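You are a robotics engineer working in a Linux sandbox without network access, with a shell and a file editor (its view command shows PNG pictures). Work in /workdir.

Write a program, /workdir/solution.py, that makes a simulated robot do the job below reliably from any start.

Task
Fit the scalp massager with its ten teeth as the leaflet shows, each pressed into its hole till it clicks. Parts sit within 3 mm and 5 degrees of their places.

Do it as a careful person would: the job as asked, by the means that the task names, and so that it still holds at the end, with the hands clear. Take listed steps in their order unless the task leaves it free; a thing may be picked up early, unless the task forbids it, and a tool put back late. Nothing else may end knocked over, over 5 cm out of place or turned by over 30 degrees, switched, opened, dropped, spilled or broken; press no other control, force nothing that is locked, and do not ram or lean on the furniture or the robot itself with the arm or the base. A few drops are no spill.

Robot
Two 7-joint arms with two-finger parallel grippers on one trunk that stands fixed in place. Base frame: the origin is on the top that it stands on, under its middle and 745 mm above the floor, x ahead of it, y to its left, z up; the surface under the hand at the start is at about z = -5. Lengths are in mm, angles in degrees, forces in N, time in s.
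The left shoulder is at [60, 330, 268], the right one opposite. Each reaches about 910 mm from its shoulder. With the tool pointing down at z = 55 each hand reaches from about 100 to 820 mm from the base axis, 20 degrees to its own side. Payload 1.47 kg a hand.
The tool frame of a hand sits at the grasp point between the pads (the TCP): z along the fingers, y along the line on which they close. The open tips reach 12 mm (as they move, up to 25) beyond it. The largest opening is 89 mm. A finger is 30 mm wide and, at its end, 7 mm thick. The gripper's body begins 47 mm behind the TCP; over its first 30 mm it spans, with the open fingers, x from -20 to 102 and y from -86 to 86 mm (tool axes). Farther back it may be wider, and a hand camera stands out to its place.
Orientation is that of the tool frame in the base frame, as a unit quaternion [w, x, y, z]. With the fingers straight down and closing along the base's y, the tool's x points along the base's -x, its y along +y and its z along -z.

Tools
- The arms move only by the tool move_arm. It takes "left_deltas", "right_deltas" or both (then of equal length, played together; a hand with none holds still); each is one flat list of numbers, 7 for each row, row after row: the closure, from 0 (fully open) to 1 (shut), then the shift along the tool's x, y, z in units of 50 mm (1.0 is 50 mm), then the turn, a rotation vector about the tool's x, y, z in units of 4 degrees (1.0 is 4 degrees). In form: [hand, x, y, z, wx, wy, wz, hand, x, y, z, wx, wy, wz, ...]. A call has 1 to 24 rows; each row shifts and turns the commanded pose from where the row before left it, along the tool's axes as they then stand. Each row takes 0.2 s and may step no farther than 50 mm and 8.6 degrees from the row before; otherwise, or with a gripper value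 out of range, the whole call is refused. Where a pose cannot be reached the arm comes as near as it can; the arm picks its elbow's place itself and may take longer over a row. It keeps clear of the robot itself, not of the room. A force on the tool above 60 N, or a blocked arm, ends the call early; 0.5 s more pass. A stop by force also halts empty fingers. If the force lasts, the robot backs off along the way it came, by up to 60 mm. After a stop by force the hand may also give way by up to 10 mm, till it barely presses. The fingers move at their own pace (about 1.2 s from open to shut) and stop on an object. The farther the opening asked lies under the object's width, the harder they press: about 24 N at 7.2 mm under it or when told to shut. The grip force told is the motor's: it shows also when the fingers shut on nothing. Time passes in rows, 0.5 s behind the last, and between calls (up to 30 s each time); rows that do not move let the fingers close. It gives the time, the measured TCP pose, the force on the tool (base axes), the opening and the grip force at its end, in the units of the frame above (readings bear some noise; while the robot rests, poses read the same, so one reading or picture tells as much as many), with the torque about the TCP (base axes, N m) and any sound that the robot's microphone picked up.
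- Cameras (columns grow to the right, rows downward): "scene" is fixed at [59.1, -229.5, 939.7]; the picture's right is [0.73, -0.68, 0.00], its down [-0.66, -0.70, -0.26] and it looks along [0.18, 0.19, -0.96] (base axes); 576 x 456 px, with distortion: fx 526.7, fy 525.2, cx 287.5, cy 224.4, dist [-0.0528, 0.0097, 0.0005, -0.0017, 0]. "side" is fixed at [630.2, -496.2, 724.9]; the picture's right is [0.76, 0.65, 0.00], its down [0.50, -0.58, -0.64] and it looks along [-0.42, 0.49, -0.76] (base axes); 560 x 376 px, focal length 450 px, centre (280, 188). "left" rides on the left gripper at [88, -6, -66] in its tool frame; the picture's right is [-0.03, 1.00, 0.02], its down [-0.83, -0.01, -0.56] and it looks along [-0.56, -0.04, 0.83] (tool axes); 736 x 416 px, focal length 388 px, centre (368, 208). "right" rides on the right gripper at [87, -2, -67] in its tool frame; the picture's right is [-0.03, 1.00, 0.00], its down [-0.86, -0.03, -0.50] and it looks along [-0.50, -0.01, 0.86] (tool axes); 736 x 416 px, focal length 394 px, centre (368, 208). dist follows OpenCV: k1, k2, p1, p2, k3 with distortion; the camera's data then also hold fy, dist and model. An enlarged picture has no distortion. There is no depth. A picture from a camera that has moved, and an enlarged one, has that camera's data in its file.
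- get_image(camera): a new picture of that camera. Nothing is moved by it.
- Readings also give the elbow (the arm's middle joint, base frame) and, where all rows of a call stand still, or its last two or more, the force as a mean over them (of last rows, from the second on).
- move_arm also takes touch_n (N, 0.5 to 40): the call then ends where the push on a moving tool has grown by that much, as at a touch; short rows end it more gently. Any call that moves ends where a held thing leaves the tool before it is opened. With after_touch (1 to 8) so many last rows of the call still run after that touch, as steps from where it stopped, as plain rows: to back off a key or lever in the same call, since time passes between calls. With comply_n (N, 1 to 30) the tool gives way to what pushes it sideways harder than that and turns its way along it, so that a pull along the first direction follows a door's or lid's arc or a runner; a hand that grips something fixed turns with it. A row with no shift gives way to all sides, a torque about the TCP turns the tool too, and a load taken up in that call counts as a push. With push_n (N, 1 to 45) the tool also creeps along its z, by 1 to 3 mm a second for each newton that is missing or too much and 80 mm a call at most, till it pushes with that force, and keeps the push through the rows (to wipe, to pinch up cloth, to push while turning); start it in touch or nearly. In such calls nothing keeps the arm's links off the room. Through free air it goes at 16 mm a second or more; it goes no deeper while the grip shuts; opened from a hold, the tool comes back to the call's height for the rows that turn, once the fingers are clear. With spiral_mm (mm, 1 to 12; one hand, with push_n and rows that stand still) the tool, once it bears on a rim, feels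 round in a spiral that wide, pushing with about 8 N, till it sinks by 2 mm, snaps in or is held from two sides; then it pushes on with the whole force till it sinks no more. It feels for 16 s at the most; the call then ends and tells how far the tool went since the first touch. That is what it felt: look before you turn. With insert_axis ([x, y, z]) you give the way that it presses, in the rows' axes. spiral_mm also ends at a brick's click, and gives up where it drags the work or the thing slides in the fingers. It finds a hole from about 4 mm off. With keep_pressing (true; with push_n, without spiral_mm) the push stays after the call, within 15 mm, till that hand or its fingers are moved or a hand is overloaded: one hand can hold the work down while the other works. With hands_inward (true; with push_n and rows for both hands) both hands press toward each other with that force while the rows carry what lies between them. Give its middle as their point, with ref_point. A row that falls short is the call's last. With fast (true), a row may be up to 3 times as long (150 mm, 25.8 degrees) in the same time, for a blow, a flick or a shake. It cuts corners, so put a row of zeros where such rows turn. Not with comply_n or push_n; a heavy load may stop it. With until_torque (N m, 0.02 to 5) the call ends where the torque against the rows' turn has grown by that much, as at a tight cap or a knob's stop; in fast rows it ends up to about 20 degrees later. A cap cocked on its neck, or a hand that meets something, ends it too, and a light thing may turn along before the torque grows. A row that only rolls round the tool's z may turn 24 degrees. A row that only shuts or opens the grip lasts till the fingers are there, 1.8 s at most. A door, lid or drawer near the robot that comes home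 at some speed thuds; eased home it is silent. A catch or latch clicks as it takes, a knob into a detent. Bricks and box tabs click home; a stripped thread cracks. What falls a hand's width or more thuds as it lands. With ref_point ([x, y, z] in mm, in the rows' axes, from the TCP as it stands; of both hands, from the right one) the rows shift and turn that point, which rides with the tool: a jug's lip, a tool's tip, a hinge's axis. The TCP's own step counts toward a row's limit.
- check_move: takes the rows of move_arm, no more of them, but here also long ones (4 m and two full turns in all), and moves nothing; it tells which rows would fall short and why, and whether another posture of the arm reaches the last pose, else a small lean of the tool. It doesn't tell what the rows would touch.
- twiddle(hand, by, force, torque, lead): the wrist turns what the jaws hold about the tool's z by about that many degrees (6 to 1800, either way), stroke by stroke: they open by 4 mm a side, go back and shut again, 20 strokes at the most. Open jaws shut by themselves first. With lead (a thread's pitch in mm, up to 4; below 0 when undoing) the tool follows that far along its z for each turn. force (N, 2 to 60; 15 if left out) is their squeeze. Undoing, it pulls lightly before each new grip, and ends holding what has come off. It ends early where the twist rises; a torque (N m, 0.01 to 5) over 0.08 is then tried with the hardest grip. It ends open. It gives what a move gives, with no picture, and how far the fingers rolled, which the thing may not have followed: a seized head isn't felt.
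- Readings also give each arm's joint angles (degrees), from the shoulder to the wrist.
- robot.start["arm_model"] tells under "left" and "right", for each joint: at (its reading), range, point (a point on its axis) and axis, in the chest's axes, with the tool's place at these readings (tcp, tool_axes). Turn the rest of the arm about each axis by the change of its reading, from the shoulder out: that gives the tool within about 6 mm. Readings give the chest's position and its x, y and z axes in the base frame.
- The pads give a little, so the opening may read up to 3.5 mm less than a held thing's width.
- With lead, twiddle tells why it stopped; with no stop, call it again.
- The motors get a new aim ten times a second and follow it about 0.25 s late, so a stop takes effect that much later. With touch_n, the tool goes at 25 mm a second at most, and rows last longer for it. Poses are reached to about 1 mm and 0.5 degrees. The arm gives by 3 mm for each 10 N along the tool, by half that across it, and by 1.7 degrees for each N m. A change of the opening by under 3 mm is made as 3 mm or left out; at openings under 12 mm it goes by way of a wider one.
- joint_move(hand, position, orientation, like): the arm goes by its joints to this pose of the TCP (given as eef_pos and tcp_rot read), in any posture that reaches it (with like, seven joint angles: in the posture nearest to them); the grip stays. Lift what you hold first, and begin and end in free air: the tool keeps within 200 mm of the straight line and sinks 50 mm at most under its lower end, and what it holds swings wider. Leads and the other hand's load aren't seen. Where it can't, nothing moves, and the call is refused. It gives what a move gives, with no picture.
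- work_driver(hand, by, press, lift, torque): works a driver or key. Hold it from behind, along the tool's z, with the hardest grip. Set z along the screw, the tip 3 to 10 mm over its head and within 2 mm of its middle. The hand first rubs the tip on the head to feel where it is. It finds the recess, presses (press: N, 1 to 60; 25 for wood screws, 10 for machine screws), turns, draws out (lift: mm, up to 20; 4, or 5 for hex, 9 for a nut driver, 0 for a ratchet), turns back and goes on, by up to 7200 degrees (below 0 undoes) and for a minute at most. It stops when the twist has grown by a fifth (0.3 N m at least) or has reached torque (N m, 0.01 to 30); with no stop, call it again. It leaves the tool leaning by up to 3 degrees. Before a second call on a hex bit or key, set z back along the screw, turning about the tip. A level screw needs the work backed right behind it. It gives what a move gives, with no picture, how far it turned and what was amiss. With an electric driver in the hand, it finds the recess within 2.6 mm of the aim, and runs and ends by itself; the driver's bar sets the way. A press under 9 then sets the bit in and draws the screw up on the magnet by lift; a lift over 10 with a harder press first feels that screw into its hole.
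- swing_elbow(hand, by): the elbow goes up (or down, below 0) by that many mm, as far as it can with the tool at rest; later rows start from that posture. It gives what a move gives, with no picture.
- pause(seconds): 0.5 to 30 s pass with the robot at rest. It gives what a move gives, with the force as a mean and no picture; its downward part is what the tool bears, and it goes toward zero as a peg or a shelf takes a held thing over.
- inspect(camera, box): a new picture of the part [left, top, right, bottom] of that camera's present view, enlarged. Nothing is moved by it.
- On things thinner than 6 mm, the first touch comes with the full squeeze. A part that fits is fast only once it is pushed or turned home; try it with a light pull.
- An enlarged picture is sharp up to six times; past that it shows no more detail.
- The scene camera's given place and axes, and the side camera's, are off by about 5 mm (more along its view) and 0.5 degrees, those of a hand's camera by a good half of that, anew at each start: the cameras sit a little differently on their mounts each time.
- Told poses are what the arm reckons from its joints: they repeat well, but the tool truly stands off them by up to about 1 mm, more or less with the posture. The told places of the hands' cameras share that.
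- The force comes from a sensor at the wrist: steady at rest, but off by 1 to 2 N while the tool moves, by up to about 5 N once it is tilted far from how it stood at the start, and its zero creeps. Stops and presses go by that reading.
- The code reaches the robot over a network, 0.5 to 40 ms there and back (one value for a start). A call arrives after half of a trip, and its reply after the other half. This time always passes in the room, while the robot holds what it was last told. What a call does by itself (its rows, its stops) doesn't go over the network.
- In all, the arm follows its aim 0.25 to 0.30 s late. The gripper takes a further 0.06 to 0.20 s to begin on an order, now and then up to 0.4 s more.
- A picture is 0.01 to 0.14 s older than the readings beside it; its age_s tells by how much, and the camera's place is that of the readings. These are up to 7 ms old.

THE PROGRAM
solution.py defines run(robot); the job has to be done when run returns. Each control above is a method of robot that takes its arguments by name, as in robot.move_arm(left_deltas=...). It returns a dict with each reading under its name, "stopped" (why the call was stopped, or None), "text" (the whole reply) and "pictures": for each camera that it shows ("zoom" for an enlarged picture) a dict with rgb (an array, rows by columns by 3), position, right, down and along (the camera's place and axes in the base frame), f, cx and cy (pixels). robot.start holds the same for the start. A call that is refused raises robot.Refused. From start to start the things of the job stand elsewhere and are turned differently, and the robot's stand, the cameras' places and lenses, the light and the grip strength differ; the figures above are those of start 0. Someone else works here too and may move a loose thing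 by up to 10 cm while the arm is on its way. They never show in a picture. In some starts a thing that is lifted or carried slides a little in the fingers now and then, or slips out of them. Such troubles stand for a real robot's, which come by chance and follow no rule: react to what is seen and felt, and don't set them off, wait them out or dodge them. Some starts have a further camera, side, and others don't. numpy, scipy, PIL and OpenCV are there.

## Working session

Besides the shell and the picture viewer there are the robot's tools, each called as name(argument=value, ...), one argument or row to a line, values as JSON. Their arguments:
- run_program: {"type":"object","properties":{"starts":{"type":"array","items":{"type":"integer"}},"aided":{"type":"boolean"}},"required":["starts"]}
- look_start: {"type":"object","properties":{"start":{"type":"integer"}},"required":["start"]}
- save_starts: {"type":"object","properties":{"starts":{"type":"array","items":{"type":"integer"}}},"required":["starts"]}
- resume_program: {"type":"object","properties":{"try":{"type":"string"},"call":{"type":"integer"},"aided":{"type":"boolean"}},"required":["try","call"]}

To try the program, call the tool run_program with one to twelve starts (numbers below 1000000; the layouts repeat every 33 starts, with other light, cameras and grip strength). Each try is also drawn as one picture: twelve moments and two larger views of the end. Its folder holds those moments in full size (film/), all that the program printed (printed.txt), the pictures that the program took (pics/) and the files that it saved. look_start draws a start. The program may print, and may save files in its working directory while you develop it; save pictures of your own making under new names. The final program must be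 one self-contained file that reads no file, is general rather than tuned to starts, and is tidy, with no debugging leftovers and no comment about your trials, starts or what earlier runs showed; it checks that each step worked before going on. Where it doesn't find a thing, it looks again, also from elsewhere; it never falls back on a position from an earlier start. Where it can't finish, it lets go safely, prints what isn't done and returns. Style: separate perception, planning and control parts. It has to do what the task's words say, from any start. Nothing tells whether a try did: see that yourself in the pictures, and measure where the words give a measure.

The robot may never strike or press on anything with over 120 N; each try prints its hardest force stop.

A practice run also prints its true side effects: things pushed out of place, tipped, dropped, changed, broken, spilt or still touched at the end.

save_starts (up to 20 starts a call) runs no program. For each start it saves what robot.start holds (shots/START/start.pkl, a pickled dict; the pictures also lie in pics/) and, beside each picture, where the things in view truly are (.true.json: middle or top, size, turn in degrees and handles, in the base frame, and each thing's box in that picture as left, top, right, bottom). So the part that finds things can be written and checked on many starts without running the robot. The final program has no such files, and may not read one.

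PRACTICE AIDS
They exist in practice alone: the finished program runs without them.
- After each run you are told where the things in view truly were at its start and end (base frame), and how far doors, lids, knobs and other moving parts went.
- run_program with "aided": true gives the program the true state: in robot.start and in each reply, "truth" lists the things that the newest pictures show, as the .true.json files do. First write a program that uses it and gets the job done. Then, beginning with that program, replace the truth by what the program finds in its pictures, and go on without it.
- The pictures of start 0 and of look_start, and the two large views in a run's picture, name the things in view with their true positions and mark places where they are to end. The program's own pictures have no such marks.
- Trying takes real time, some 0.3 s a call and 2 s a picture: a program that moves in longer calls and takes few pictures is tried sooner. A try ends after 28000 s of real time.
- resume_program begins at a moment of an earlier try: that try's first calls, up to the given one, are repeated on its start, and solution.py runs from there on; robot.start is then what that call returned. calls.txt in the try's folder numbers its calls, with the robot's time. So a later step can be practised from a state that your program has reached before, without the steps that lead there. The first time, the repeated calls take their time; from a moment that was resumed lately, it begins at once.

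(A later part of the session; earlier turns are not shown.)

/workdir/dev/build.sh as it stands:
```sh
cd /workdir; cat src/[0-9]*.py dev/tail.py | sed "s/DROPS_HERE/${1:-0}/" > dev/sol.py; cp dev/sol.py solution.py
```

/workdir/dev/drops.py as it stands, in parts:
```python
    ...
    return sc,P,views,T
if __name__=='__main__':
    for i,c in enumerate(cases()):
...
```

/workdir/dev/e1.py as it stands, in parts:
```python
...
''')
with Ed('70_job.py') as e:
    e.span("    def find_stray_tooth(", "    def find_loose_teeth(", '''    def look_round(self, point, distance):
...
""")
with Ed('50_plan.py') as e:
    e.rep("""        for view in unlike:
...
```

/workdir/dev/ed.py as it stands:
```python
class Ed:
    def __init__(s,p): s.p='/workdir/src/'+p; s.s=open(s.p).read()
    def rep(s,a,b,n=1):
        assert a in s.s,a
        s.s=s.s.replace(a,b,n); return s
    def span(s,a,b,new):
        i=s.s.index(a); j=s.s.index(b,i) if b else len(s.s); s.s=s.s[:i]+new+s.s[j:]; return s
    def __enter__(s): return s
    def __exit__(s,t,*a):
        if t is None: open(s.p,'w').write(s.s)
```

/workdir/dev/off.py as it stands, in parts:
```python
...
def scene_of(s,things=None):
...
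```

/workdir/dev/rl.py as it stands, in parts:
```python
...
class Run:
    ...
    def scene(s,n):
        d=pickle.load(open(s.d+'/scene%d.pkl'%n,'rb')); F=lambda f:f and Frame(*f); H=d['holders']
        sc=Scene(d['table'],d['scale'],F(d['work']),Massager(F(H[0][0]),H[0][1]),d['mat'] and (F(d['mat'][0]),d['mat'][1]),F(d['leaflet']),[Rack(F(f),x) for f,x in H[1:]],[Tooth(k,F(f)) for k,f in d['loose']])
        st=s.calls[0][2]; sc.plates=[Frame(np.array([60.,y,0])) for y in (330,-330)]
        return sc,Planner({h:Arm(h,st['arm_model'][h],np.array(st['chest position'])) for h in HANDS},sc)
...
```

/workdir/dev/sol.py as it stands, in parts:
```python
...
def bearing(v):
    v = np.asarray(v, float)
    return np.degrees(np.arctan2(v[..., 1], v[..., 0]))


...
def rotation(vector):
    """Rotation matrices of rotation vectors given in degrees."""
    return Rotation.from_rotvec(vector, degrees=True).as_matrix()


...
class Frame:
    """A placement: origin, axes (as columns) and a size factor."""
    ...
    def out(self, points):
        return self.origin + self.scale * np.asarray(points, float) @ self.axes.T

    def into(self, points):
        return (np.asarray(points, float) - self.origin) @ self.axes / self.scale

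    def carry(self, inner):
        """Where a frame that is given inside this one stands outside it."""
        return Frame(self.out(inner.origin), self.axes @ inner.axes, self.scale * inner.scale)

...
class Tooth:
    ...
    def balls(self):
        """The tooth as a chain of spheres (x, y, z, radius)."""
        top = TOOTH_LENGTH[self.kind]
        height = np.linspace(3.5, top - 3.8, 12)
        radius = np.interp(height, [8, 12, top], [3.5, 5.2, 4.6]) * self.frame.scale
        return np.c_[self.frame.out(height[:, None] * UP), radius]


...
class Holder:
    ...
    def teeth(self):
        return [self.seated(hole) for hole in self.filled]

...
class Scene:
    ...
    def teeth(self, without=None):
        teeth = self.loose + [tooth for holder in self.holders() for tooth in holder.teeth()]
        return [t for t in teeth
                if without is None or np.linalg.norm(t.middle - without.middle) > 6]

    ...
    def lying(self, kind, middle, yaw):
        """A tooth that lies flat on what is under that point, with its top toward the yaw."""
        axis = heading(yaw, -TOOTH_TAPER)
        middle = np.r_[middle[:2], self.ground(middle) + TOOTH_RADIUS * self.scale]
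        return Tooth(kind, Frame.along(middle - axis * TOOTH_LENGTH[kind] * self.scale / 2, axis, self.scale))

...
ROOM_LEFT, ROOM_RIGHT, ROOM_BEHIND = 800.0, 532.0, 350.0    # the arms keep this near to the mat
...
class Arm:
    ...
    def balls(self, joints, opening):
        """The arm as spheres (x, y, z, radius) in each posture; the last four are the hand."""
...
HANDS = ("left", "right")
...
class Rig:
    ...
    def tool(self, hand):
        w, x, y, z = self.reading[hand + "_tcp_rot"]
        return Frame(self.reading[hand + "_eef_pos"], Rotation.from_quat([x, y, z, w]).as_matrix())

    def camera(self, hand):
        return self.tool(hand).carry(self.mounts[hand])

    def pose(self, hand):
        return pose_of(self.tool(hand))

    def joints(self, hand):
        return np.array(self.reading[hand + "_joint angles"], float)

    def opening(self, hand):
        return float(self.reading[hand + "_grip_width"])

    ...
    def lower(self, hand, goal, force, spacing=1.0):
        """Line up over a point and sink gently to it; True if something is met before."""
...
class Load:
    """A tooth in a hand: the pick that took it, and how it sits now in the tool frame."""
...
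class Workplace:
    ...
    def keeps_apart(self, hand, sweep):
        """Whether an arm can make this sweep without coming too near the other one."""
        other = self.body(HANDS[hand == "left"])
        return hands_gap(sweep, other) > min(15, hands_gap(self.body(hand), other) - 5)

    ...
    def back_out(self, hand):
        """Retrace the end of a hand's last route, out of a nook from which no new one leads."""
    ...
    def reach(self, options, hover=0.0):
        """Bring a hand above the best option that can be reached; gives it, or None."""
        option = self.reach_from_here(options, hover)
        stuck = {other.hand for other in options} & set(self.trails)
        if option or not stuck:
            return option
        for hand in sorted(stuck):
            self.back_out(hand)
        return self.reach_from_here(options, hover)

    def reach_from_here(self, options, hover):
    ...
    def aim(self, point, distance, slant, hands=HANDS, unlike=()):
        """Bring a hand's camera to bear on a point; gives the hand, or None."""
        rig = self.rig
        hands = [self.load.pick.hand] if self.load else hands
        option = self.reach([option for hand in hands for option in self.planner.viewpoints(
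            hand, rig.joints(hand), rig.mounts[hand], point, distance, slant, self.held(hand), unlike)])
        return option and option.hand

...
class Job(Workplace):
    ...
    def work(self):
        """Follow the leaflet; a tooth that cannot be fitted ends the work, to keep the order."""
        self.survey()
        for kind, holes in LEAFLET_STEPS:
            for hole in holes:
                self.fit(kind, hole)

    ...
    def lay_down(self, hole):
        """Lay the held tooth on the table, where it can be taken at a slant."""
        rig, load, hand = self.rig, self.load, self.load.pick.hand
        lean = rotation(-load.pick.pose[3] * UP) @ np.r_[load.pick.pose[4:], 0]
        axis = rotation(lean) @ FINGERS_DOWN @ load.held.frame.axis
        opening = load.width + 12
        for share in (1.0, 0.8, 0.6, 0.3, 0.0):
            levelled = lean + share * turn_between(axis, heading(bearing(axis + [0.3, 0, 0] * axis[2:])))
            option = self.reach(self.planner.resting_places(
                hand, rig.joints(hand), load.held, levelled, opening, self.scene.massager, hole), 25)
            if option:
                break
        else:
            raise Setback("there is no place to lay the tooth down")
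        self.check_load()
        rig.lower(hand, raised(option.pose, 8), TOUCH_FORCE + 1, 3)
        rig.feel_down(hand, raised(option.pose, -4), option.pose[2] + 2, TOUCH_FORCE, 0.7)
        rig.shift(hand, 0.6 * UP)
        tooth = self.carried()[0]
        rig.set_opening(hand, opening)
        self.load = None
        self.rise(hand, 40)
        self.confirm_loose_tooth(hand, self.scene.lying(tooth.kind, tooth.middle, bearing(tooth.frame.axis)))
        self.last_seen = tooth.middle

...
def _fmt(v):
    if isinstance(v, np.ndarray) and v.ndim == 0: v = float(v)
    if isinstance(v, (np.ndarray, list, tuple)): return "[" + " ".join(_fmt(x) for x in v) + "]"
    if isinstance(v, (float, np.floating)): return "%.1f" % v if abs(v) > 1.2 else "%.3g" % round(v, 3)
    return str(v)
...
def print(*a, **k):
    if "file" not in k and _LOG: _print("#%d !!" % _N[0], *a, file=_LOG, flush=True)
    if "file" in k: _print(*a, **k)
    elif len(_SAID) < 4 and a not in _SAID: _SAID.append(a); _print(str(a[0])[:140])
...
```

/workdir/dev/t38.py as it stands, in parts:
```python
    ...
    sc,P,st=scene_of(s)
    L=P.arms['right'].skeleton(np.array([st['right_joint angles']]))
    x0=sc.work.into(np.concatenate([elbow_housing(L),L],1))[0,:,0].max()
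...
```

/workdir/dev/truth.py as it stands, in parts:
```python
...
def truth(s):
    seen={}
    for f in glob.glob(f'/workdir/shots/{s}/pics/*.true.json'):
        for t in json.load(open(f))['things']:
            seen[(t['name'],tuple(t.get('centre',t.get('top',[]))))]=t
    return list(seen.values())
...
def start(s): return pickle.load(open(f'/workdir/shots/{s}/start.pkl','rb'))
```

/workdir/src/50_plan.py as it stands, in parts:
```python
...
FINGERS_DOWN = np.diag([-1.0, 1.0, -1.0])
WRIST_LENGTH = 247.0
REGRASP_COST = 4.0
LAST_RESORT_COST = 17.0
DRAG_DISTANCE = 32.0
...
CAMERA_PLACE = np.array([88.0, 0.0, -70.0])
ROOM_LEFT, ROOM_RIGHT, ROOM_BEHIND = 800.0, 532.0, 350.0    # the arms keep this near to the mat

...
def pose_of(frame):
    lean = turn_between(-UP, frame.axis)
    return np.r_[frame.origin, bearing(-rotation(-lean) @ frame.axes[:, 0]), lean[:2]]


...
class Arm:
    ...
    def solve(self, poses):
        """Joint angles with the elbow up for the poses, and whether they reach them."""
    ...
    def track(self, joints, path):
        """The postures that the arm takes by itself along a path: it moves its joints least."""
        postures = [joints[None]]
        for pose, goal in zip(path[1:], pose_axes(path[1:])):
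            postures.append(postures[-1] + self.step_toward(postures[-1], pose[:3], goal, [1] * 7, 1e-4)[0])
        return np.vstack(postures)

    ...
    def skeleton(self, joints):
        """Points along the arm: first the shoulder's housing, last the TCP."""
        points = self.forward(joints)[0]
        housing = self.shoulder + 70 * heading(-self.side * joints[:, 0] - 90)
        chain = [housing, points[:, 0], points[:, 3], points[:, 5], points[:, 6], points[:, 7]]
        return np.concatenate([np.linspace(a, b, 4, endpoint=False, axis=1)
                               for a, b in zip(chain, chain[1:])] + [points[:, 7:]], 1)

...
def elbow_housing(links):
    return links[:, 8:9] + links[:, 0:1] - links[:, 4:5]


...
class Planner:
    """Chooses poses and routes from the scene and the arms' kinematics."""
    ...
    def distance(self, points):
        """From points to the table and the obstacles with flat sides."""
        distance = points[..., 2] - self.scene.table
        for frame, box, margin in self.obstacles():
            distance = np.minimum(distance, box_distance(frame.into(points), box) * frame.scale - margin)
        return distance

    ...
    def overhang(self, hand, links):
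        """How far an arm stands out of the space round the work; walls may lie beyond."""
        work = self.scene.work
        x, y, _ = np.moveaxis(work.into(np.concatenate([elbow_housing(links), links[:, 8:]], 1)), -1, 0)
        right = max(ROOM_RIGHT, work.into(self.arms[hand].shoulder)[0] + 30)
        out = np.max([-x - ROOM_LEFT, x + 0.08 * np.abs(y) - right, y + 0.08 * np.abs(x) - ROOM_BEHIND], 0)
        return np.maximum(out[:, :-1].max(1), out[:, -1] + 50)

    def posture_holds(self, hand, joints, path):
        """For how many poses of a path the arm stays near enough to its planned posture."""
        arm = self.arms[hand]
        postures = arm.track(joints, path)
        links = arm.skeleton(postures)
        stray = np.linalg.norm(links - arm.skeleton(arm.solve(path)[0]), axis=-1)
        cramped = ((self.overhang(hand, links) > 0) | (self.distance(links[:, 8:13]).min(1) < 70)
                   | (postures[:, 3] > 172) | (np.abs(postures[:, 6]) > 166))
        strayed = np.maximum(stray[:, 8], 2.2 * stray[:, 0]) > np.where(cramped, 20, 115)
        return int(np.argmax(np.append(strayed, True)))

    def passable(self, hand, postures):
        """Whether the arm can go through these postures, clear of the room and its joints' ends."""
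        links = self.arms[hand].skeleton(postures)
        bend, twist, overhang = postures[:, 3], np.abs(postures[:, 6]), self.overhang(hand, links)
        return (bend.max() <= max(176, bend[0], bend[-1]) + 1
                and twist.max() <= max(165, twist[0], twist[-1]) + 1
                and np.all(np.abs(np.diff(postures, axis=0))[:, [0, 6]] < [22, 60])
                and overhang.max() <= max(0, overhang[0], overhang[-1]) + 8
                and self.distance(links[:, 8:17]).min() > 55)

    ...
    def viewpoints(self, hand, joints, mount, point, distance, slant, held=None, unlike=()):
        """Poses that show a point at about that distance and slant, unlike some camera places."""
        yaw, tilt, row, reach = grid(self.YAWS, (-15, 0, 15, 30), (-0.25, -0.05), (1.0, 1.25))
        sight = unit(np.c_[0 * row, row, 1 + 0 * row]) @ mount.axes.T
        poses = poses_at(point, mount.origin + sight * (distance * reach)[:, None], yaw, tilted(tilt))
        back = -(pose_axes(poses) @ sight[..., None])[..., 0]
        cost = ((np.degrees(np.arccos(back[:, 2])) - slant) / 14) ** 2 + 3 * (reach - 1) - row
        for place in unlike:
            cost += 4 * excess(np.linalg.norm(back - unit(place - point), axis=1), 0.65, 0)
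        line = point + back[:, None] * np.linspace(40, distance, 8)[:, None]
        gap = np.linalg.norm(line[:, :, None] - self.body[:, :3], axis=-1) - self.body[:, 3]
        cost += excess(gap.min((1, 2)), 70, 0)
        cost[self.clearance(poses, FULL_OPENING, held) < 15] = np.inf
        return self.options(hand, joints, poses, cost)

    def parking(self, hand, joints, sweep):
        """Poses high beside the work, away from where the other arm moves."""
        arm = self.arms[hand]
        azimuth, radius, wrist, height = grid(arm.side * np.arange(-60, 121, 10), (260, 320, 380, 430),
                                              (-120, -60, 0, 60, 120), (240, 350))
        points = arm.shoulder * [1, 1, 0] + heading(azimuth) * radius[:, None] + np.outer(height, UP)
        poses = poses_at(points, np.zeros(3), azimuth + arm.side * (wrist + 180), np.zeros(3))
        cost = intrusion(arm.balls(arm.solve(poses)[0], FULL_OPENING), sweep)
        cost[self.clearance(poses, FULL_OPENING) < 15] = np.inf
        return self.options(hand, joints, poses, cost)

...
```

View /workdir/dev/m.png

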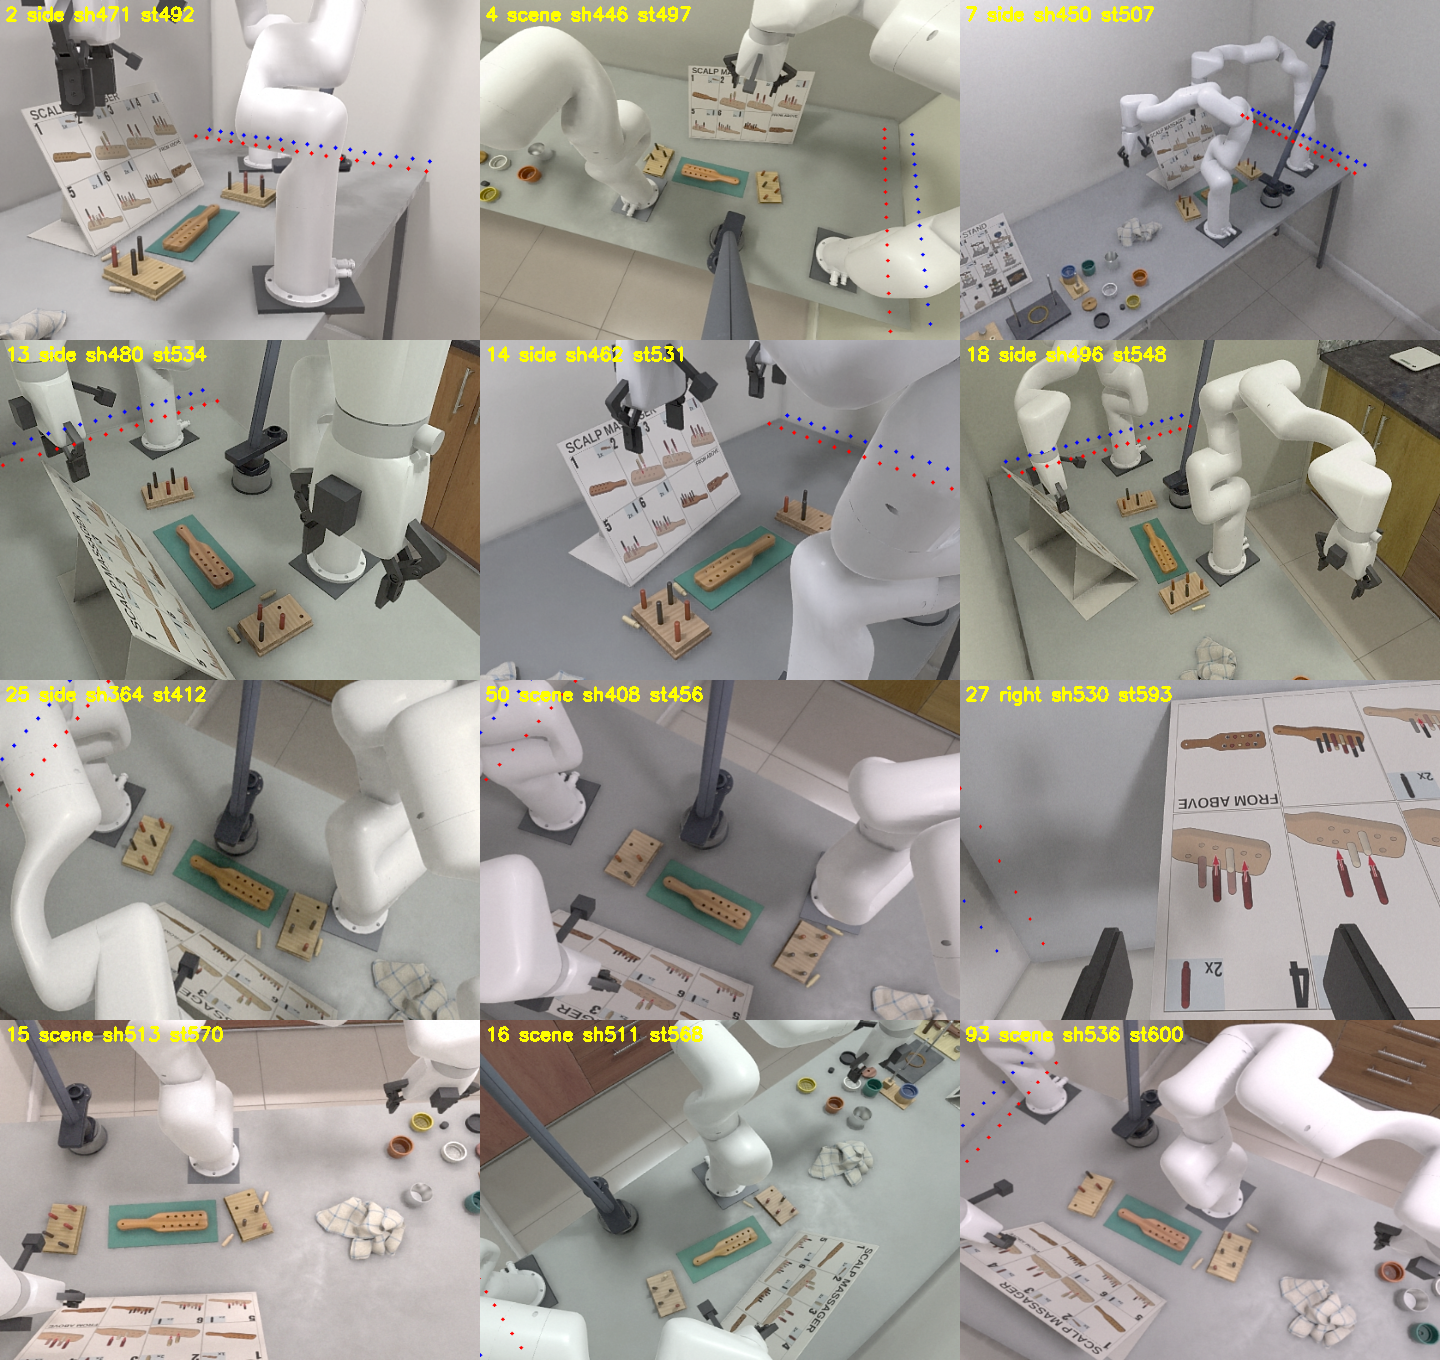

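```bash
cd /workdir/runs; f(){ grep -v "fingers\|  F \|sight\|held\|  arms" 030_start$1/log.txt | cut -c1-150; }; echo 88; f 88 | grep -n "park\|!!" | head -8; f 88 | grep "  check" | cut -d' ' -f2- | sed 's/[0-9]\+/N/g' | sort | uniq -c | sort -rn | head -4;  f 88 | awk '/check/{c++} c>0 && n++<14'; echo 93; f 93 | grep -B14 -A3 "fell short" | head -40
```

```text
88
6:#6 park left 2.2 0.591 [-155.1 702.4 240.0 420.0]
41:#62 park left 9.4 0.661 [285.1 460.0 350.0 150.0]
73:#137 park left 6.5 0.236 [-87.2 734.1 240.0 350.0]
80:#151 park left 2.4 1.7 [-155.1 702.4 240.0 360.0]
1522:#1148 !! Giving up: hole 2 of the far row could not be fitted.
1523:#1150 park left 9.0 4.3 [-155.1 702.4 240.0 300.0]
1526:#1157 !! Not done: medium tooth in hole 2 of the far row; medium tooth in hole 4 of the far row; medium tooth in hole 2 of the near row; medium tooth 
    121   check left hand would fall short: row N, N, N, N, N, N (row N: the arm would meet the other arm; short by N.N mm and N.N degrees; no clear
    109   check left hand would fall short: row N, N, N, N, N, N (row N: the arm would meet the other arm; short by N.N mm and N.N degrees; no clear 
     55   check left hand would fall short: row N, N, N, N, N, N (row N: the arm would meet the other arm; short by N.N mm and N.N degrees; no clea
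     32   check left hand would fall short: row N, N, N, N, N (row N: the arm would meet the other arm; short by N.N mm and N.N degrees; no clear pos
#185   check left hand would fall short: row 21, 22, 23 (row 21: the arm would meet the other arm; short by 12.0 mm and 0.0 degrees; no clear posture 
#186   check left hand would fall short: row 16, 19, 20 (row 16: the arm would meet the other arm; short by 9.0 mm and 2.0 degrees; no clear posture r
#187   check left hand would fall short: row 19, 20 (row 19: the arm would meet the other arm; short by 70.0 mm and 0.0 degrees; no clear posture reac
#187 option Pick left 1.3 [321.6 -37.2 67.8 255.0 0 0] 24.0 [5.0 0 21.8] True
#188   check left hand would fall short: row 20, 22, 23, 24 (row 20: the arm would meet the other arm; short by 58.0 mm and 4.0 degrees; no clear post
#189   check left hand would fall short: row 15, 17, 18, 19 (row 15: the arm would meet the other arm; short by 28.0 mm and 2.0 degrees; no clear post
#190   check left hand would fall short: row 20, 22, 23 (row 20: the arm would meet the other arm; short by 25.0 mm and 2.0 degrees; no clear posture 
#190 option Pick left 1.7 [307.5 461.8 68.4 210.0 0 0] 24.0 [-5.0 0 21.8] True
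#197 grip 9.5 10.3 [-0.3 0 0] [-0.082 0.146 0.93]
#198 option Option left 1.6 [292.5 250.6 72.6 -90.3 -0.221 0.06] None  
#198 option Option left 2.0 [292.7 240.6 72.6 89.7 0.221 -0.06] None  
#198 option Option left 1.7 [293.8 250.5 72.6 254.7 -0.198 0.116] None  
#198 option Option left 2.7 [297.6 245.7 72.6 179.7 0.06 0.221] None  
#198 option Option left 1.8 [291.2 250.4 72.6 -75.3 -0.229 0.001] None  
93
#176 option Option left 2.4 [249.9 296.8 71.7 245.2 -21.9 10.0] None  
#176 option Option left 1.7 [247.2 289.3 71.7 95.2 23.9 2.3] None  
#176 option Option left 2.2 [249.3 289.7 71.7 125.2 19.6 13.9] None  
#176 option Option left 2.7 [250.7 296.1 71.7 230.2 -18.5 15.3] None  
#176 option Option left 2.5 [246.2 289.6 71.7 80.2 23.7 -4.0] None  
#176 back out left [62.1 23.8 133.0 -5.0 6.1 -10.0]
#177 option Option left 2.4 [249.9 296.8 71.7 245.2 -21.9 10.0] None  
#177 option Option left 2.2 [249.3 289.7 71.7 125.2 19.6 13.9] None  
#177 option Option left 2.5 [246.2 289.6 71.7 80.2 23.7 -4.0] None  
#177 option Option left 2.7 [250.7 296.1 71.7 230.2 -18.5 15.3] None  
#177 option Option left 1.5 [248.3 289.4 71.7 110.2 22.5 8.4] None  
#177 option Option left 1.7 [247.2 289.3 71.7 95.2 23.9 2.3] None  
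#177 option Option left 0.259 [307.1 18.4 70.6 -106.8 -23.0 6.8] None  
#179 posture left -84.4 75.0 0.918 [0.4 0.2 -0.4] 5.9
#180 !! At hole 2 of the far row: the left arm fell short of its goal.
#180 option Option left 2.5 [249.9 296.8 71.7 245.2 -21.9 10.0] None  
#180 option Option left 2.2 [249.3 289.7 71.7 125.2 19.6 13.9] None  
#180 option Option left 2.5 [246.2 289.6 71.7 80.2 23.7 -4.0] None  
```

save_starts(
  starts=[81,82,84,88,79,114,115,117,121,147,148,150,154,159,160,180,181,187,192,225],
)

```text
shots/81: start.pkl, pics/000_scene.true.json, pics/000_right.true.json, pics/000_left.true.json, pics/000_side.true.json
shots/82: start.pkl, pics/000_scene.true.json, pics/000_right.true.json, pics/000_left.true.json, pics/000_side.true.json
shots/84: start.pkl, pics/000_scene.true.json, pics/000_right.true.json, pics/000_left.true.json, pics/000_side.true.json
shots/88: start.pkl, pics/000_scene.true.json, pics/000_right.true.json, pics/000_left.true.json, pics/000_side.true.json
shots/79: start.pkl, pics/000_scene.true.json, pics/000_right.true.json, pics/000_left.true.json, pics/000_side.true.json
shots/114: start.pkl, pics/000_scene.true.json, pics/000_right.true.json, pics/000_left.true.json, pics/000_side.true.json
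shots/115: start.pkl, pics/000_scene.true.json, pics/000_right.true.json, pics/000_left.true.json, pics/000_side.true.json
shots/117: start.pkl, pics/000_scene.true.json, pics/000_right.true.json, pics/000_left.true.json, pics/000_side.true.json
shots/121: start.pkl, pics/000_scene.true.json, pics/000_right.true.json, pics/000_left.true.json, pics/000_side.true.json
shots/147: start.pkl, pics/000_scene.true.json, pics/000_right.true.json, pics/000_left.true.json, pics/000_side.true.json
shots/148: start.pkl, pics/000_scene.true.json, pics/000_right.true.json, pics/000_left.true.json, pics/000_side.true.json
shots/150: start.pkl, pics/000_scene.true.json, pics/000_right.true.json, pics/000_left.true.json, pics/000_side.true.json
shots/154: start.pkl, pics/000_scene.true.json, pics/000_right.true.json, pics/000_left.true.json, pics/000_side.true.json
shots/159: start.pkl, pics/000_scene.true.json, pics/000_right.true.json, pics/000_left.true.json, pics/000_side.true.json
shots/160: start.pkl, pics/000_scene.true.json, pics/000_right.true.json, pics/000_left.true.json, pics/000_side.true.json
shots/180: start.pkl, pics/000_scene.true.json, pics/000_right.true.json, pics/000_left.true.json, pics/000_side.true.json
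shots/181: start.pkl, pics/000_scene.true.json, pics/000_right.true.json, pics/000_left.true.json, pics/000_side.true.json
shots/187: start.pkl, pics/000_scene.true.json, pics/000_right.true.json, pics/000_left.true.json, pics/000_side.true.json
shots/192: start.pkl, pics/000_scene.true.json, pics/000_right.true.json, pics/000_left.true.json, pics/000_side.true.json
shots/225: start.pkl, pics/000_scene.true.json, pics/000_right.true.json, pics/000_left.true.json, pics/000_side.true.json
```

```bash
cd /workdir/dev; cat > sim.py <<'E'
"""Offline: the job's motions with perfect perception and no physics."""
from off import *
from collections import Counter
class SimRig(Rig):
    def put(s,hand,J,frame=None):
        r=s.reading=dict(s.reading); r[hand+'_joint angles']=J[-1]; s.track[hand].append(J)
        if frame is not None:
            x,y,z,w=Rotation.from_matrix(frame.axes).as_quat(); r[hand+'_eef_pos']=frame.origin; r[hand+'_tcp_rot']=[w,x,y,z]
    def play(s,hand,rows,**o):
        f=s.tool(hand); path=[pose_of(f)]
        for r in rows:
            g=f.carry(Frame(r[1:4]*50,rotation(r[4:]*4)))
            for u in (1/3,2/3,1): path.append(pose_of(f.carry(Frame(u*r[1:4]*50,rotation(u*r[4:]*4)))))
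            f=g
        s.put(hand,s.arms[hand].track(s.joints(hand),np.array(path+path[-1:])),f); s.reading['time']+=0.2*len(rows)+0.5
    def in_reach(s,hand,path):
        o=HANDS[hand=='left']; a=s.arms[hand].skeleton(s.arms[hand].solve(path[::3])[0]).reshape(-1,3); b=s.arms[o].skeleton(s.joints(o)[None])[0]
        ok=cdist(a,b).min()>105; s.C['meet']+=not ok; return ok
    def take_posture(s,hand,joints): s.put(hand,np.linspace(s.joints(hand),joints,8))
    def raise_elbow(s,hand,by):
        J=s.joints(hand); J=J+0.7*(s.arms[hand].solve(s.pose(hand)[None])[0][0]-J); s.put(hand,s.arms[hand].track(J,np.tile(s.pose(hand),(4,1)))[-1:])
    def feel_down(s,hand,goal,expected,force,spacing=1.0):
        s.lower(hand,np.r_[goal[:2],goal[2]+4.3],force,spacing); return True
    def set_opening(s,hand,opening): s.reading=dict(s.reading); s.reading[hand+'_grip_width']=opening
class SimJob(Job):
    def __init__(s,n,flip=0):
        sc,P,st=scene_of(n)
        class R: start=st
        super().__init__(R); s.rig.__class__=SimRig; s.rig.arms=s.arms; s.rig.track={h:[] for h in HANDS}; s.C=s.rig.C=Counter()
        rng=np.random.default_rng(n+flip)
        sc.loose=[sc.lying(t.kind,t.middle,bearing(t.frame.axis)+180*rng.integers(2)) for t in sc.loose]
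        s.scene,s.planner=sc,Planner(s.arms,sc)
        def note(*a):
            s.C[a[0].strip()]+=1
            if V: print(*[sol._fmt(x) for x in a])
        sol.note=note; sol.dump=lambda sc:''; sol.print=lambda *a:(s.C.update([a[0].split(': ')[-1][:40]]),V and print(*a))
    def survey(s):
        m=s.scene.massager.frame; h=s.aim(m.origin,270,8); assert h
        u=[]
        for _ in range(2): s.aim(m.out([-46,0,0]),180,20,[h],u); u.append(s.rig.camera(h).origin)
        for r in s.scene.racks: s.C['norack']+=not s.aim(r.frame.origin,260,28)
        s.C['nolook']+=not s.aim(s.scene.racks[0].frame.origin,330,8)
    def search(s,kind,hole): pass
    def refind(s,h): pass
    def sight_holder(s,*a): return True
    def sight_loose(s,o): s.scene.loose.remove(o.tooth)
    def measure_load(s): pass
    def confirm_loose_tooth(s,hand,g): s.scene.loose.append(g)
    def grip(s,pick,width): s.rig.set_opening(pick.hand,width); s.load=Load(pick,pick.held,width); return True
    def push(s,*a): s.rig.clicks+=1
    def fit(s,kind,hole):
        if not any(t.kind==kind for t in s.scene.loose+[t for r in s.scene.racks for t in r.teeth()]): s.scene.massager.filled[hole]=kind; s.clicked.add(hole); s.C['unseen']+=1; return
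        super().fit(kind,hole)
    def reach_from_here(s,*a):
        if time.process_time()-s.t0>240: raise SystemExit
        return super().reach_from_here(*a)
V=os.environ.get('V')
def sim(n):
    j=SimJob(n); j.t0=time.process_time(); sol.SETBACKS_PER_TOOTH=3
    try: j.work()
    except (Setback,SystemExit) as e: print('  FAIL',e)
    L=j.arms['right'].skeleton(np.vstack([j.rig.joints('right')[None]]+j.rig.track['right']))
    X=j.scene.work.into(np.concatenate([elbow_housing(L),L[:,8:]],1))[...,0].max(); sx=j.scene.work.into(j.arms['right'].shoulder)[0]
    print(n,'L%d'%(n%33),'done',len(j.clicked),'sh',round(sx),'X',round(X),'+%d'%(X-sx),'t%d'%j.rig.reading['time'],'cpu%d'%(time.process_time()-j.t0),
          ' '.join('%s=%d'%x for x in j.C.items() if x[1] and x[0] not in ('depth','top','touch','posture','elbow')),flush=True)
if __name__=='__main__':
    for n in map(int,sys.argv[1:]):
        try: sim(n)
        except Exception as e:
            import traceback; print(n,'ERR',traceback.format_exc()[-400:])
E
python - <<'E'
from ed import Ed
with Ed('50_plan.py') as e:
    e.rep("800.0, 532.0, 350.0","800.0, 545.0, 350.0")
    e.rep('''        right = max(ROOM_RIGHT, work.into(self.arms[hand].shoulder)[0] + 30)
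''','''        shoulder = work.into(self.arms[hand].shoulder)
        right = max(ROOM_RIGHT, shoulder[0] + 0.08 * abs(shoulder[1]) + HOUSING_OFFSET + 2)
''')
    e.rep("housing = self.shoulder + 70 * heading","housing = self.shoulder + HOUSING_OFFSET * heading")
    e.rep("WRIST_LENGTH = 247.0\n","WRIST_LENGTH = 247.0\nHOUSING_OFFSET = 70.0   # the shoulder's and the elbow's housings stand out sideways\n")
    e.rep("overhang[-1]) + 8","overhang[-1]) + 3")
    e.rep('''        stray = np.linalg.norm(links - arm.skeleton(arm.solve(path)[0]), axis=-1)
        cramped = ((self.overhang(hand, links) > 0) | (self.distance(links[:, 8:13]).min(1) < 70)
                   | (postures[:, 3] > 172) | (np.abs(postures[:, 6]) > 166))
        strayed = np.maximum(stray[:, 8], 2.2 * stray[:, 0]) > np.where(cramped, 20, 115)
''','''        planned = arm.skeleton(arm.solve(path)[0])
        stray = np.linalg.norm(links - planned, axis=-1)
        cramped = ((self.distance(links[:, 8:13]).min(1) < 70)
                   | (postures[:, 3] > 172) | (np.abs(postures[:, 6]) > 166))
        strayed = np.maximum(stray[:, 8], 2.2 * stray[:, 0]) > np.where(cramped, 20, 115)
        strayed |= self.overhang(hand, links) > np.maximum(self.overhang(hand, planned), 0) + 6
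''')
    e.rep("np.degrees(np.arccos(back[:, 2]))","np.degrees(np.arccos(np.minimum(back[:, 2], 1)))")
    e.rep('''(260, 320, 380, 430),
                                              (-120, -60, 0, 60, 120), (240, 350))''','''(260, 320, 380, 430, 470),
                                              (-120, -60, 0, 60, 120), (240, 350, 430))''')
E
sh build.sh; python -c "
from off import *
print(sorted(round(start(s)['pictures']['scene']['position'][2]) for s in range(33)))"
export OMP_NUM_THREADS=1 OPENBLAS_NUM_THREADS=1
(timeout 560 python sim.py 93 84 > a1.txt 2>&1 &) ; timeout 560 python sim.py 88 81 > a2.txt 2>&1; sleep 20; cat a1.txt a2.txt
```

```text
[782, 783, 858, 910, 927, 928, 935, 940, 944, 945, 952, 954, 960, 962, 969, 972, 972, 978, 978, 985, 987, 991, 995, 997, 1001, 1006, 1012, 1018, 1020, 1050, 1056, 1100, 1338]
93 L27 done 10 sh 536 X 614 +77 t391 cpu131 option=63 park=55 arms=58 back out=1
88 L22 done 10 sh 493 X 571 +77 t398 cpu58 option=59 park=3 nudged=1
81 L15 done 10 sh 524 X 603 +79 t382 cpu57 option=48 park=13
```

```bash
cd /workdir/dev; cat a1.txt; export OMP_NUM_THREADS=1 OPENBLAS_NUM_THREADS=1
(timeout 300 python sim.py 82 79 > a1.txt 2>&1 &) ; V=1 timeout 300 python sim.py 93 > a2.txt 2>&1; grep -v "depth\|^top\|posture\|touch" a2.txt | uniq -c | cut -c5-100 | head -70; cat a1.txt
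```

```text
93 L27 done 10 sh 536 X 614 +77 t391 cpu131 option=63 park=55 arms=58 back out=1
  1 option Option right 0.541 [296.0 161.2 183.6 315.0 21.2 21.2] None  
  1 option Option right 0.866 [263.0 211.1 95.5 300.0 26.0 15.0] None  
  1 option Option right 1.5 [242.1 265.2 108.1 315.0 10.6 10.6] None  
  1 park left 6.6 1.7 [440.2 330.2 430.0 300.0]
  1 option Option left 0.658 [198.7 482.1 200.2 270.0 -15.0 0] None  
  1 park right 4.4 0.034 [420.2 -27.7 240.0 -20.0]
  1 option Option left 0.296 [283.6 14.4 184.4 165.0 0 0] None  
  1 park right 8.1 0.03 [320.2 -329.8 430.0 -60.0]
  1 option Option left 0.478 [194.3 451.6 255.5 300.0 13.0 7.5] None  
  1 option Pick left 5.3 [255.7 392.3 28.3 172.0 4.2 29.7] 24.0 [10.8 0 22.0] False
  1 option Option left 2.0 [343.0 356.6 28.3 90.0 31.2 -0] None  
  1 option Pick left 1.7 [343.0 376.0 24.8 90.0 -60.0 0] 24.0 [-12.9 0 19.9] True
  1 option Option left 0.643 [262.0 280.7 53.2 186.0 -3.3 31.0] None  
  1 option Option right 1.5 [240.8 278.5 74.0 15.0 0 0] 0  
  1 option Option right 1.7 [240.8 278.5 74.0 315.0 0 0] 0  
  1 option Option right 1.8 [240.8 278.5 74.0 255.0 0 0] 0  
  1 option Option right 2.0 [240.8 278.5 74.0 195.0 0 0] 0  
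  1 option Option left 3.3 [243.6 277.8 73.8 165.0 1.8 6.8] 0  
  1 option Pick left 5.8 [89.7 459.6 28.3 263.0 -29.8 3.7] 24.0 [10.8 0 22.0] False
  1 option Option left 2.6 [339.3 395.4 28.4 270.0 -28.8 0] None  
  1 option Pick left 2.7 [339.3 410.2 25.9 90.0 -55.0 0] 24.0 [-12.7 0 20.5] True
  1 option Option left 1.5 [216.8 263.2 51.9 96.0 36.0 3.8] None  
  1 option Option right 3.3 [214.4 285.5 74.0 15.0 0 0] 0  
  1 option Option right 3.4 [214.4 285.5 74.0 285.0 0 0] 0  
  1 option Option right 3.5 [214.4 285.5 74.0 240.0 0 0] 0  
  1 option Option right 3.5 [214.4 285.5 74.0 315.0 0 0] 0  
  1 option Option right 3.8 [214.4 285.5 74.0 180.0 0 0] 0  
  1 option Option right 3.6 [214.4 285.5 74.0 45.0 0 0] 0  
  1 option Option right 4.0 [214.4 285.5 74.0 120.0 0 0] 0  
  1 option Option right 3.6 [217.3 284.7 73.8 345.0 1.8 6.8] 0  
  1   arms right
  1 option Option right 3.7 [214.4 285.5 74.0 210.0 0 0] 0  
  1 option Option right 3.9 [214.4 285.5 74.0 150.0 0 0] 0  
  1 back out right [201.9 124.7 -60.4 15.1 -0 -0]
  1 option Option right 3.5 [214.4 285.5 74.0 270.0 0 0] 0  
  1 park left 9.8 3.7 [434.4 264.2 430.0 170.0]
  1 option Pick right 2.1 [224.3 37.1 67.7 240.0 0 0] 24.0 [0 0 21.8] True
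  1 park left 3.4 2.4 [432.6 115.2 350.0 150.0]
  1 option Option right 2.2 [238.8 297.8 71.3 -84.0 0 0] None  
  1 option Option right 1.9 [238.8 297.8 82.1 270.0 0 0] 0  
  1 option Pick right 1.6 [262.6 3.2 67.7 0 0 0] 24.0 [5.0 0 21.8] True
  1 option Option right 1.5 [243.3 254.3 71.3 -84.0 0 0] None  
  1 option Option right 1.3 [242.8 259.2 82.1 270.0 0 0] 0  
  1 option Pick left 3.0 [258.5 438.9 63.8 180.0 0 35.0] 24.0 [0 0 21.8] True
  1 park right 5.6 0 [320.2 -329.8 240.0 -180.0]
  1 park right 5.6 0.014 [523.1 -248.2 240.0 -170.0]
  3   arms right
  1 park right 5.6 0 [320.2 -329.8 430.0 -180.0]
  1   arms right
  1 park right 5.6 0 [320.2 -329.8 350.0 -120.0]
  3   arms left
  1 option Pick left 3.1 [254.9 447.7 63.8 225.0 -24.7 24.7] 24.0 [0 0 21.8] True
  1 park right 5.5 0 [320.2 -329.8 240.0 -180.0]
  1 park right 5.5 0.014 [523.1 -248.2 240.0 -170.0]
  3   arms right
  1 park right 5.5 0 [320.2 -329.8 430.0 -180.0]
  1   arms right
  1 park right 5.5 0 [320.2 -329.8 350.0 -120.0]
  2   arms left
  1 option Option left 1.1 [217.5 316.2 67.3 246.0 -32.0 14.2] None  
  1 park right 8.5 0 [362.3 30.2 240.0 -130.0]
  1 option Option right 4.0 [215.3 304.0 81.9 165.0 1.8 6.8] 0  
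  1 park left 12.3 3.0 [440.2 330.2 430.0 180.0]
  1 option Pick left 3.3 [158.3 421.3 66.6 195.0 -9.1 33.8] 24.0 [5.0 0 21.8] True
  1 park right 5.0 0.025 [362.3 30.2 240.0 -190.0]
  1 option Option left 0.947 [223.0 260.9 70.2 141.0 22.0 27.2] None  
  1 park right 2.3 0.003 [467.2 -94.8 240.0 -270.0]
  1 option Option right 2.2 [216.5 266.2 82.1 135.0 0 0] 0  
  1 park left 10.1 3.2 [434.4 264.2 430.0 170.0]
  1 option Pick right 2.4 [206.9 -5.1 75.4 135.0 -8.5 -8.5] 24.0 [0 0 21.8] True
82 L16 done 10 sh 516 X 577 +60 t413 cpu63 option=39 park=18 nudged=1
79 L13 done 10 sh 481 X 564 +83 t450 cpu44 option=41 park=14 nudged=1
8 dragged=1
```

```bash
cd /workdir/dev; python - <<'E'
from ed import Ed
with Ed('50_plan.py') as e:
    e.rep('''        right = max(ROOM_RIGHT, shoulder[0] + 0.08 * abs(shoulder[1]) + HOUSING_OFFSET + 2)
        out = np.max([-x - ROOM_LEFT, x + 0.08 * np.abs(y) - right, y + 0.08 * np.abs(x) - ROOM_BEHIND], 0)
''','''        right = max(ROOM_RIGHT, shoulder[0] + HOUSING_OFFSET + 1) - 0.08 * np.abs(y - shoulder[1])
        out = np.max([-x - ROOM_LEFT, x - right, y + 0.08 * np.abs(x) - ROOM_BEHIND], 0)
''')
    e.rep("(240, 350, 430))","(240, 320, 390))")
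with Ed('70_job.py') as e:
    e.rep('''        stuck = {other.hand for other in options} & set(self.trails)
        if option or not stuck:
            return option
        for hand in sorted(stuck):
            self.back_out(hand)
        return self.reach_from_here(options, hover)
''','''        if option:
            return option
        unhindered = []
        for hand, arm in self.arms.items():
            own = [other for other in options if other.hand == hand]
            if own and hand in self.trails:
                self.back_out(hand)
            if own:
                postures = arm.solve(np.array([other.pose for other in own]))[0]
                unhindered += [other for other, balls in zip(own, arm.balls(postures, self.rig.opening(hand)))
                               if self.keeps_apart(hand, balls[None])]
        return self.reach_from_here(unhindered or options, hover)
''')
E
sh build.sh; cat > simall.sh <<'E'
cd /workdir/dev; export OMP_NUM_THREADS=1 OPENBLAS_NUM_THREADS=1
out=$1; shift; rm -rf /tmp/simcopy; mkdir /tmp/simcopy; cp sol.py sim.py truth.py /tmp/simcopy; sed "s#sys.path.insert(0,'/workdir/dev')#pass#" off.py > /tmp/simcopy/off.py; cd /tmp/simcopy
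echo "$@" | xargs -n1 -P2 python sim.py > /workdir/dev/$out 2>&1
E
sh simall.sh s1.txt 93 84 88 81 82 79 94 114 115 117 121 126 127 147 148 150 154 159 160 180 181 187 192 225 60 61 48 49 51 2 4 7 13 14 15 16 18 22 27 28; cat s1.txt
```

```text
Still running in the background as job /tmp/bash_jobs.1000/8523ee59b33b (pid 11073).
```

```bash
sleep 200; cat /workdir/dev/s1.txt
```

```text
93 L27 done 10 sh 536 X 610 +73 t413 cpu65 option=40 park=18
84 L18 done 10 sh 497 X 548 +51 t523 cpu86 option=41 park=21 dragged=1
88 L22 done 10 sh 493 X 555 +62 t492 cpu57 option=41 park=22 nudged=1
81 L15 done 10 sh 524 X 596 +71 t404 cpu47 option=38 park=15
82 L16 done 10 sh 516 X 590 +74 t403 cpu59 option=39 park=15 nudged=1
79 L13 done 10 sh 481 X 553 +72 t495 cpu50 option=41 park=22 nudged=1
114 L15 done 10 sh 538 X 593 +55 t385 cpu53 option=38 park=17
94 L28 done 10 sh 487 X 550 +62 t532 cpu69 option=40 park=23 arms=4
115 L16 done 10 sh 517 X 590 +73 t423 cpu62 option=40 park=17 dragged=1 arms=3
117 L18 done 10 sh 497 X 567 +70 t522 cpu84 option=41 park=25 dragged=1
121 L22 done 10 sh 492 X 556 +64 t413 cpu49 option=40 park=14
126 L27 done 10 sh 529 X 603 +73 t432 cpu65 option=40 meet=4 park=23 arms=11
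127 L28 done 10 sh 486 X 548 +62 t531 cpu76 option=42 park=23 nudged=1 arms=6
147 L15 done 10 sh 524 X 596 +71 t446 cpu61 option=40 park=18
148 L16 done 10 sh 512 X 586 +73 t417 cpu56 option=39 park=15 nudged=1
150 L18 done 10 sh 492 X 532 +39 t535 cpu85 option=41 park=24 dragged=1 arms=2
154 L22 done 10 sh 492 X 565 +73 t448 cpu65 option=40 park=20
159 L27 done 10 sh 544 X 619 +74 t410 cpu69 option=41 park=22 arms=12
160 L28 done 10 sh 480 X 543 +63 t544 cpu89 option=41 park=23 nudged=1 arms=1
180 L15 done 10 sh 524 X 596 +71 t408 cpu57 option=40 park=16
181 L16 done 10 sh 526 X 600 +73 t386 cpu69 option=46 park=42 dragged=1 arms=105
187 L22 done 10 sh 478 X 542 +63 t435 cpu38 option=40 park=11
192 L27 done 10 sh 537 X 612 +74 t430 cpu67 option=41 meet=1 park=25 arms=15
225 L27 done 10 sh 530 X 605 +75 t420 cpu63 option=41 park=21 arms=6
60 L27 done 10 sh 522 X 597 +74 t426 cpu61 option=41 park=20 arms=3
61 L28 done 10 sh 480 X 543 +63 t542 cpu84 option=41 meet=1 park=23 nudged=1 arms=1
48 L15 done 10 sh 545 X 616 +71 t406 cpu48 option=36 park=19 arms=3
49 L16 done 10 sh 513 X 586 +73 t379 cpu57 option=36 park=14 dragged=1 unseen=1
2 L2 done 10 sh 472 X 482 +9 t418 cpu51 option=39 park=19 nudged=1
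51 L18 done 10 sh 497 X 570 +72 t541 cpu98 option=42 park=24 nudged=1 dragged=1
7 L7 done 10 sh 451 X 546 +94 t402 cpu40 option=38 park=14
13 L13 done 10 sh 481 X 554 +72 t476 cpu47 option=41 park=16 nudged=1
4 L4 done 10 sh 447 X 550 +103 t528 cpu119 option=44 park=17 nudged=4
14 L14 done 10 sh 462 X 545 +83 t385 cpu44 option=41 park=8 nudged=1
15 L15 done 10 sh 514 X 586 +72 t418 cpu58 option=38 park=18
16 L16 done 10 sh 512 X 585 +73 t380 cpu53 option=36 park=16 nudged=1 unseen=1
22 L22 done 10 sh 492 X 556 +64 t432 cpu43 option=40 park=16
18 L18 done 10 sh 497 X 547 +50 t546 cpu103 option=42 park=23 nudged=1 dragged=1
27 L27 done 10 sh 530 X 604 +74 t428 cpu63 option=41 park=22 arms=13
```

```bash
cd /workdir/dev; export OMP_NUM_THREADS=1 OPENBLAS_NUM_THREADS=1; V=1 timeout 300 python sim.py 181 > a2.txt 2>&1; grep -v "depth\|^top\|posture\|touch" a2.txt | uniq -c | cut -c5-100 | awk '/arms/{c++} {l[NR]=$0} c==1&&!s{s=NR} END{for(i=s-8;i<s+26;i++)print l[i]}'
```

```text
  1 option Option right 1.4 [242.1 211.0 65.2 -92.0 0 0] None  
  1 option Option right 1.06 [242.2 216.0 76.3 255.0 0 0] 0  
  1 option Pick right 2.5 [288.7 -23.2 61.5 120.0 -10.4 -6.0] 24.0 [0 0 21.8] True
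  1 option Option right 2.2 [221.6 291.8 64.7 -92.0 12.0 -0.419] None  
  1 option Option right 2.9 [221.8 296.3 76.3 255.0 0 0] 0  
  1 park left 3.0 2.1 [389.3 53.6 390.0 140.0]
  1 option Pick left 2.6 [191.5 447.7 60.1 225.0 -17.0 17.0] 24.0 [0 0 21.8] True
  1 park right 8.5 0.513 [483.4 -255.3 240.0 -170.0]
  3   arms right
  1 park right 8.5 0.588 [522.8 -248.4 240.0 -230.0]
  3   arms right
  1 park right 8.5 0.417 [483.4 -255.3 390.0 -170.0]
  3   arms right
  1 park right 8.5 0.531 [483.4 -255.3 240.0 -110.0]
  3   arms right
  3   arms left
  1 option Pick left 2.8 [194.1 441.4 60.1 180.0 0 24.0] 24.0 [0 0 21.8] True
  1 park right 8.9 0.513 [483.4 -255.3 240.0 -170.0]
  3   arms right
  1 park right 8.9 0.588 [522.8 -248.4 240.0 -230.0]
  3   arms right
  1 park right 8.9 0.417 [483.4 -255.3 390.0 -170.0]
  3   arms right
  1 park right 8.9 0.531 [483.4 -255.3 240.0 -110.0]
  3   arms right
  3   arms left
  1 option Pick left 2.9 [185.3 450.3 60.1 270.0 -24.0 0] 24.0 [0 0 21.8] True
  1 park right 8.0 0.513 [483.4 -255.3 240.0 -170.0]
  3   arms right
  1 park right 8.0 0.588 [522.8 -248.4 240.0 -230.0]
  3   arms right
  1 park right 8.0 0.417 [483.4 -255.3 390.0 -170.0]
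  3   arms right
  1 park right 8.0 0.531 [483.4 -255.3 240.0 -110.0]
```

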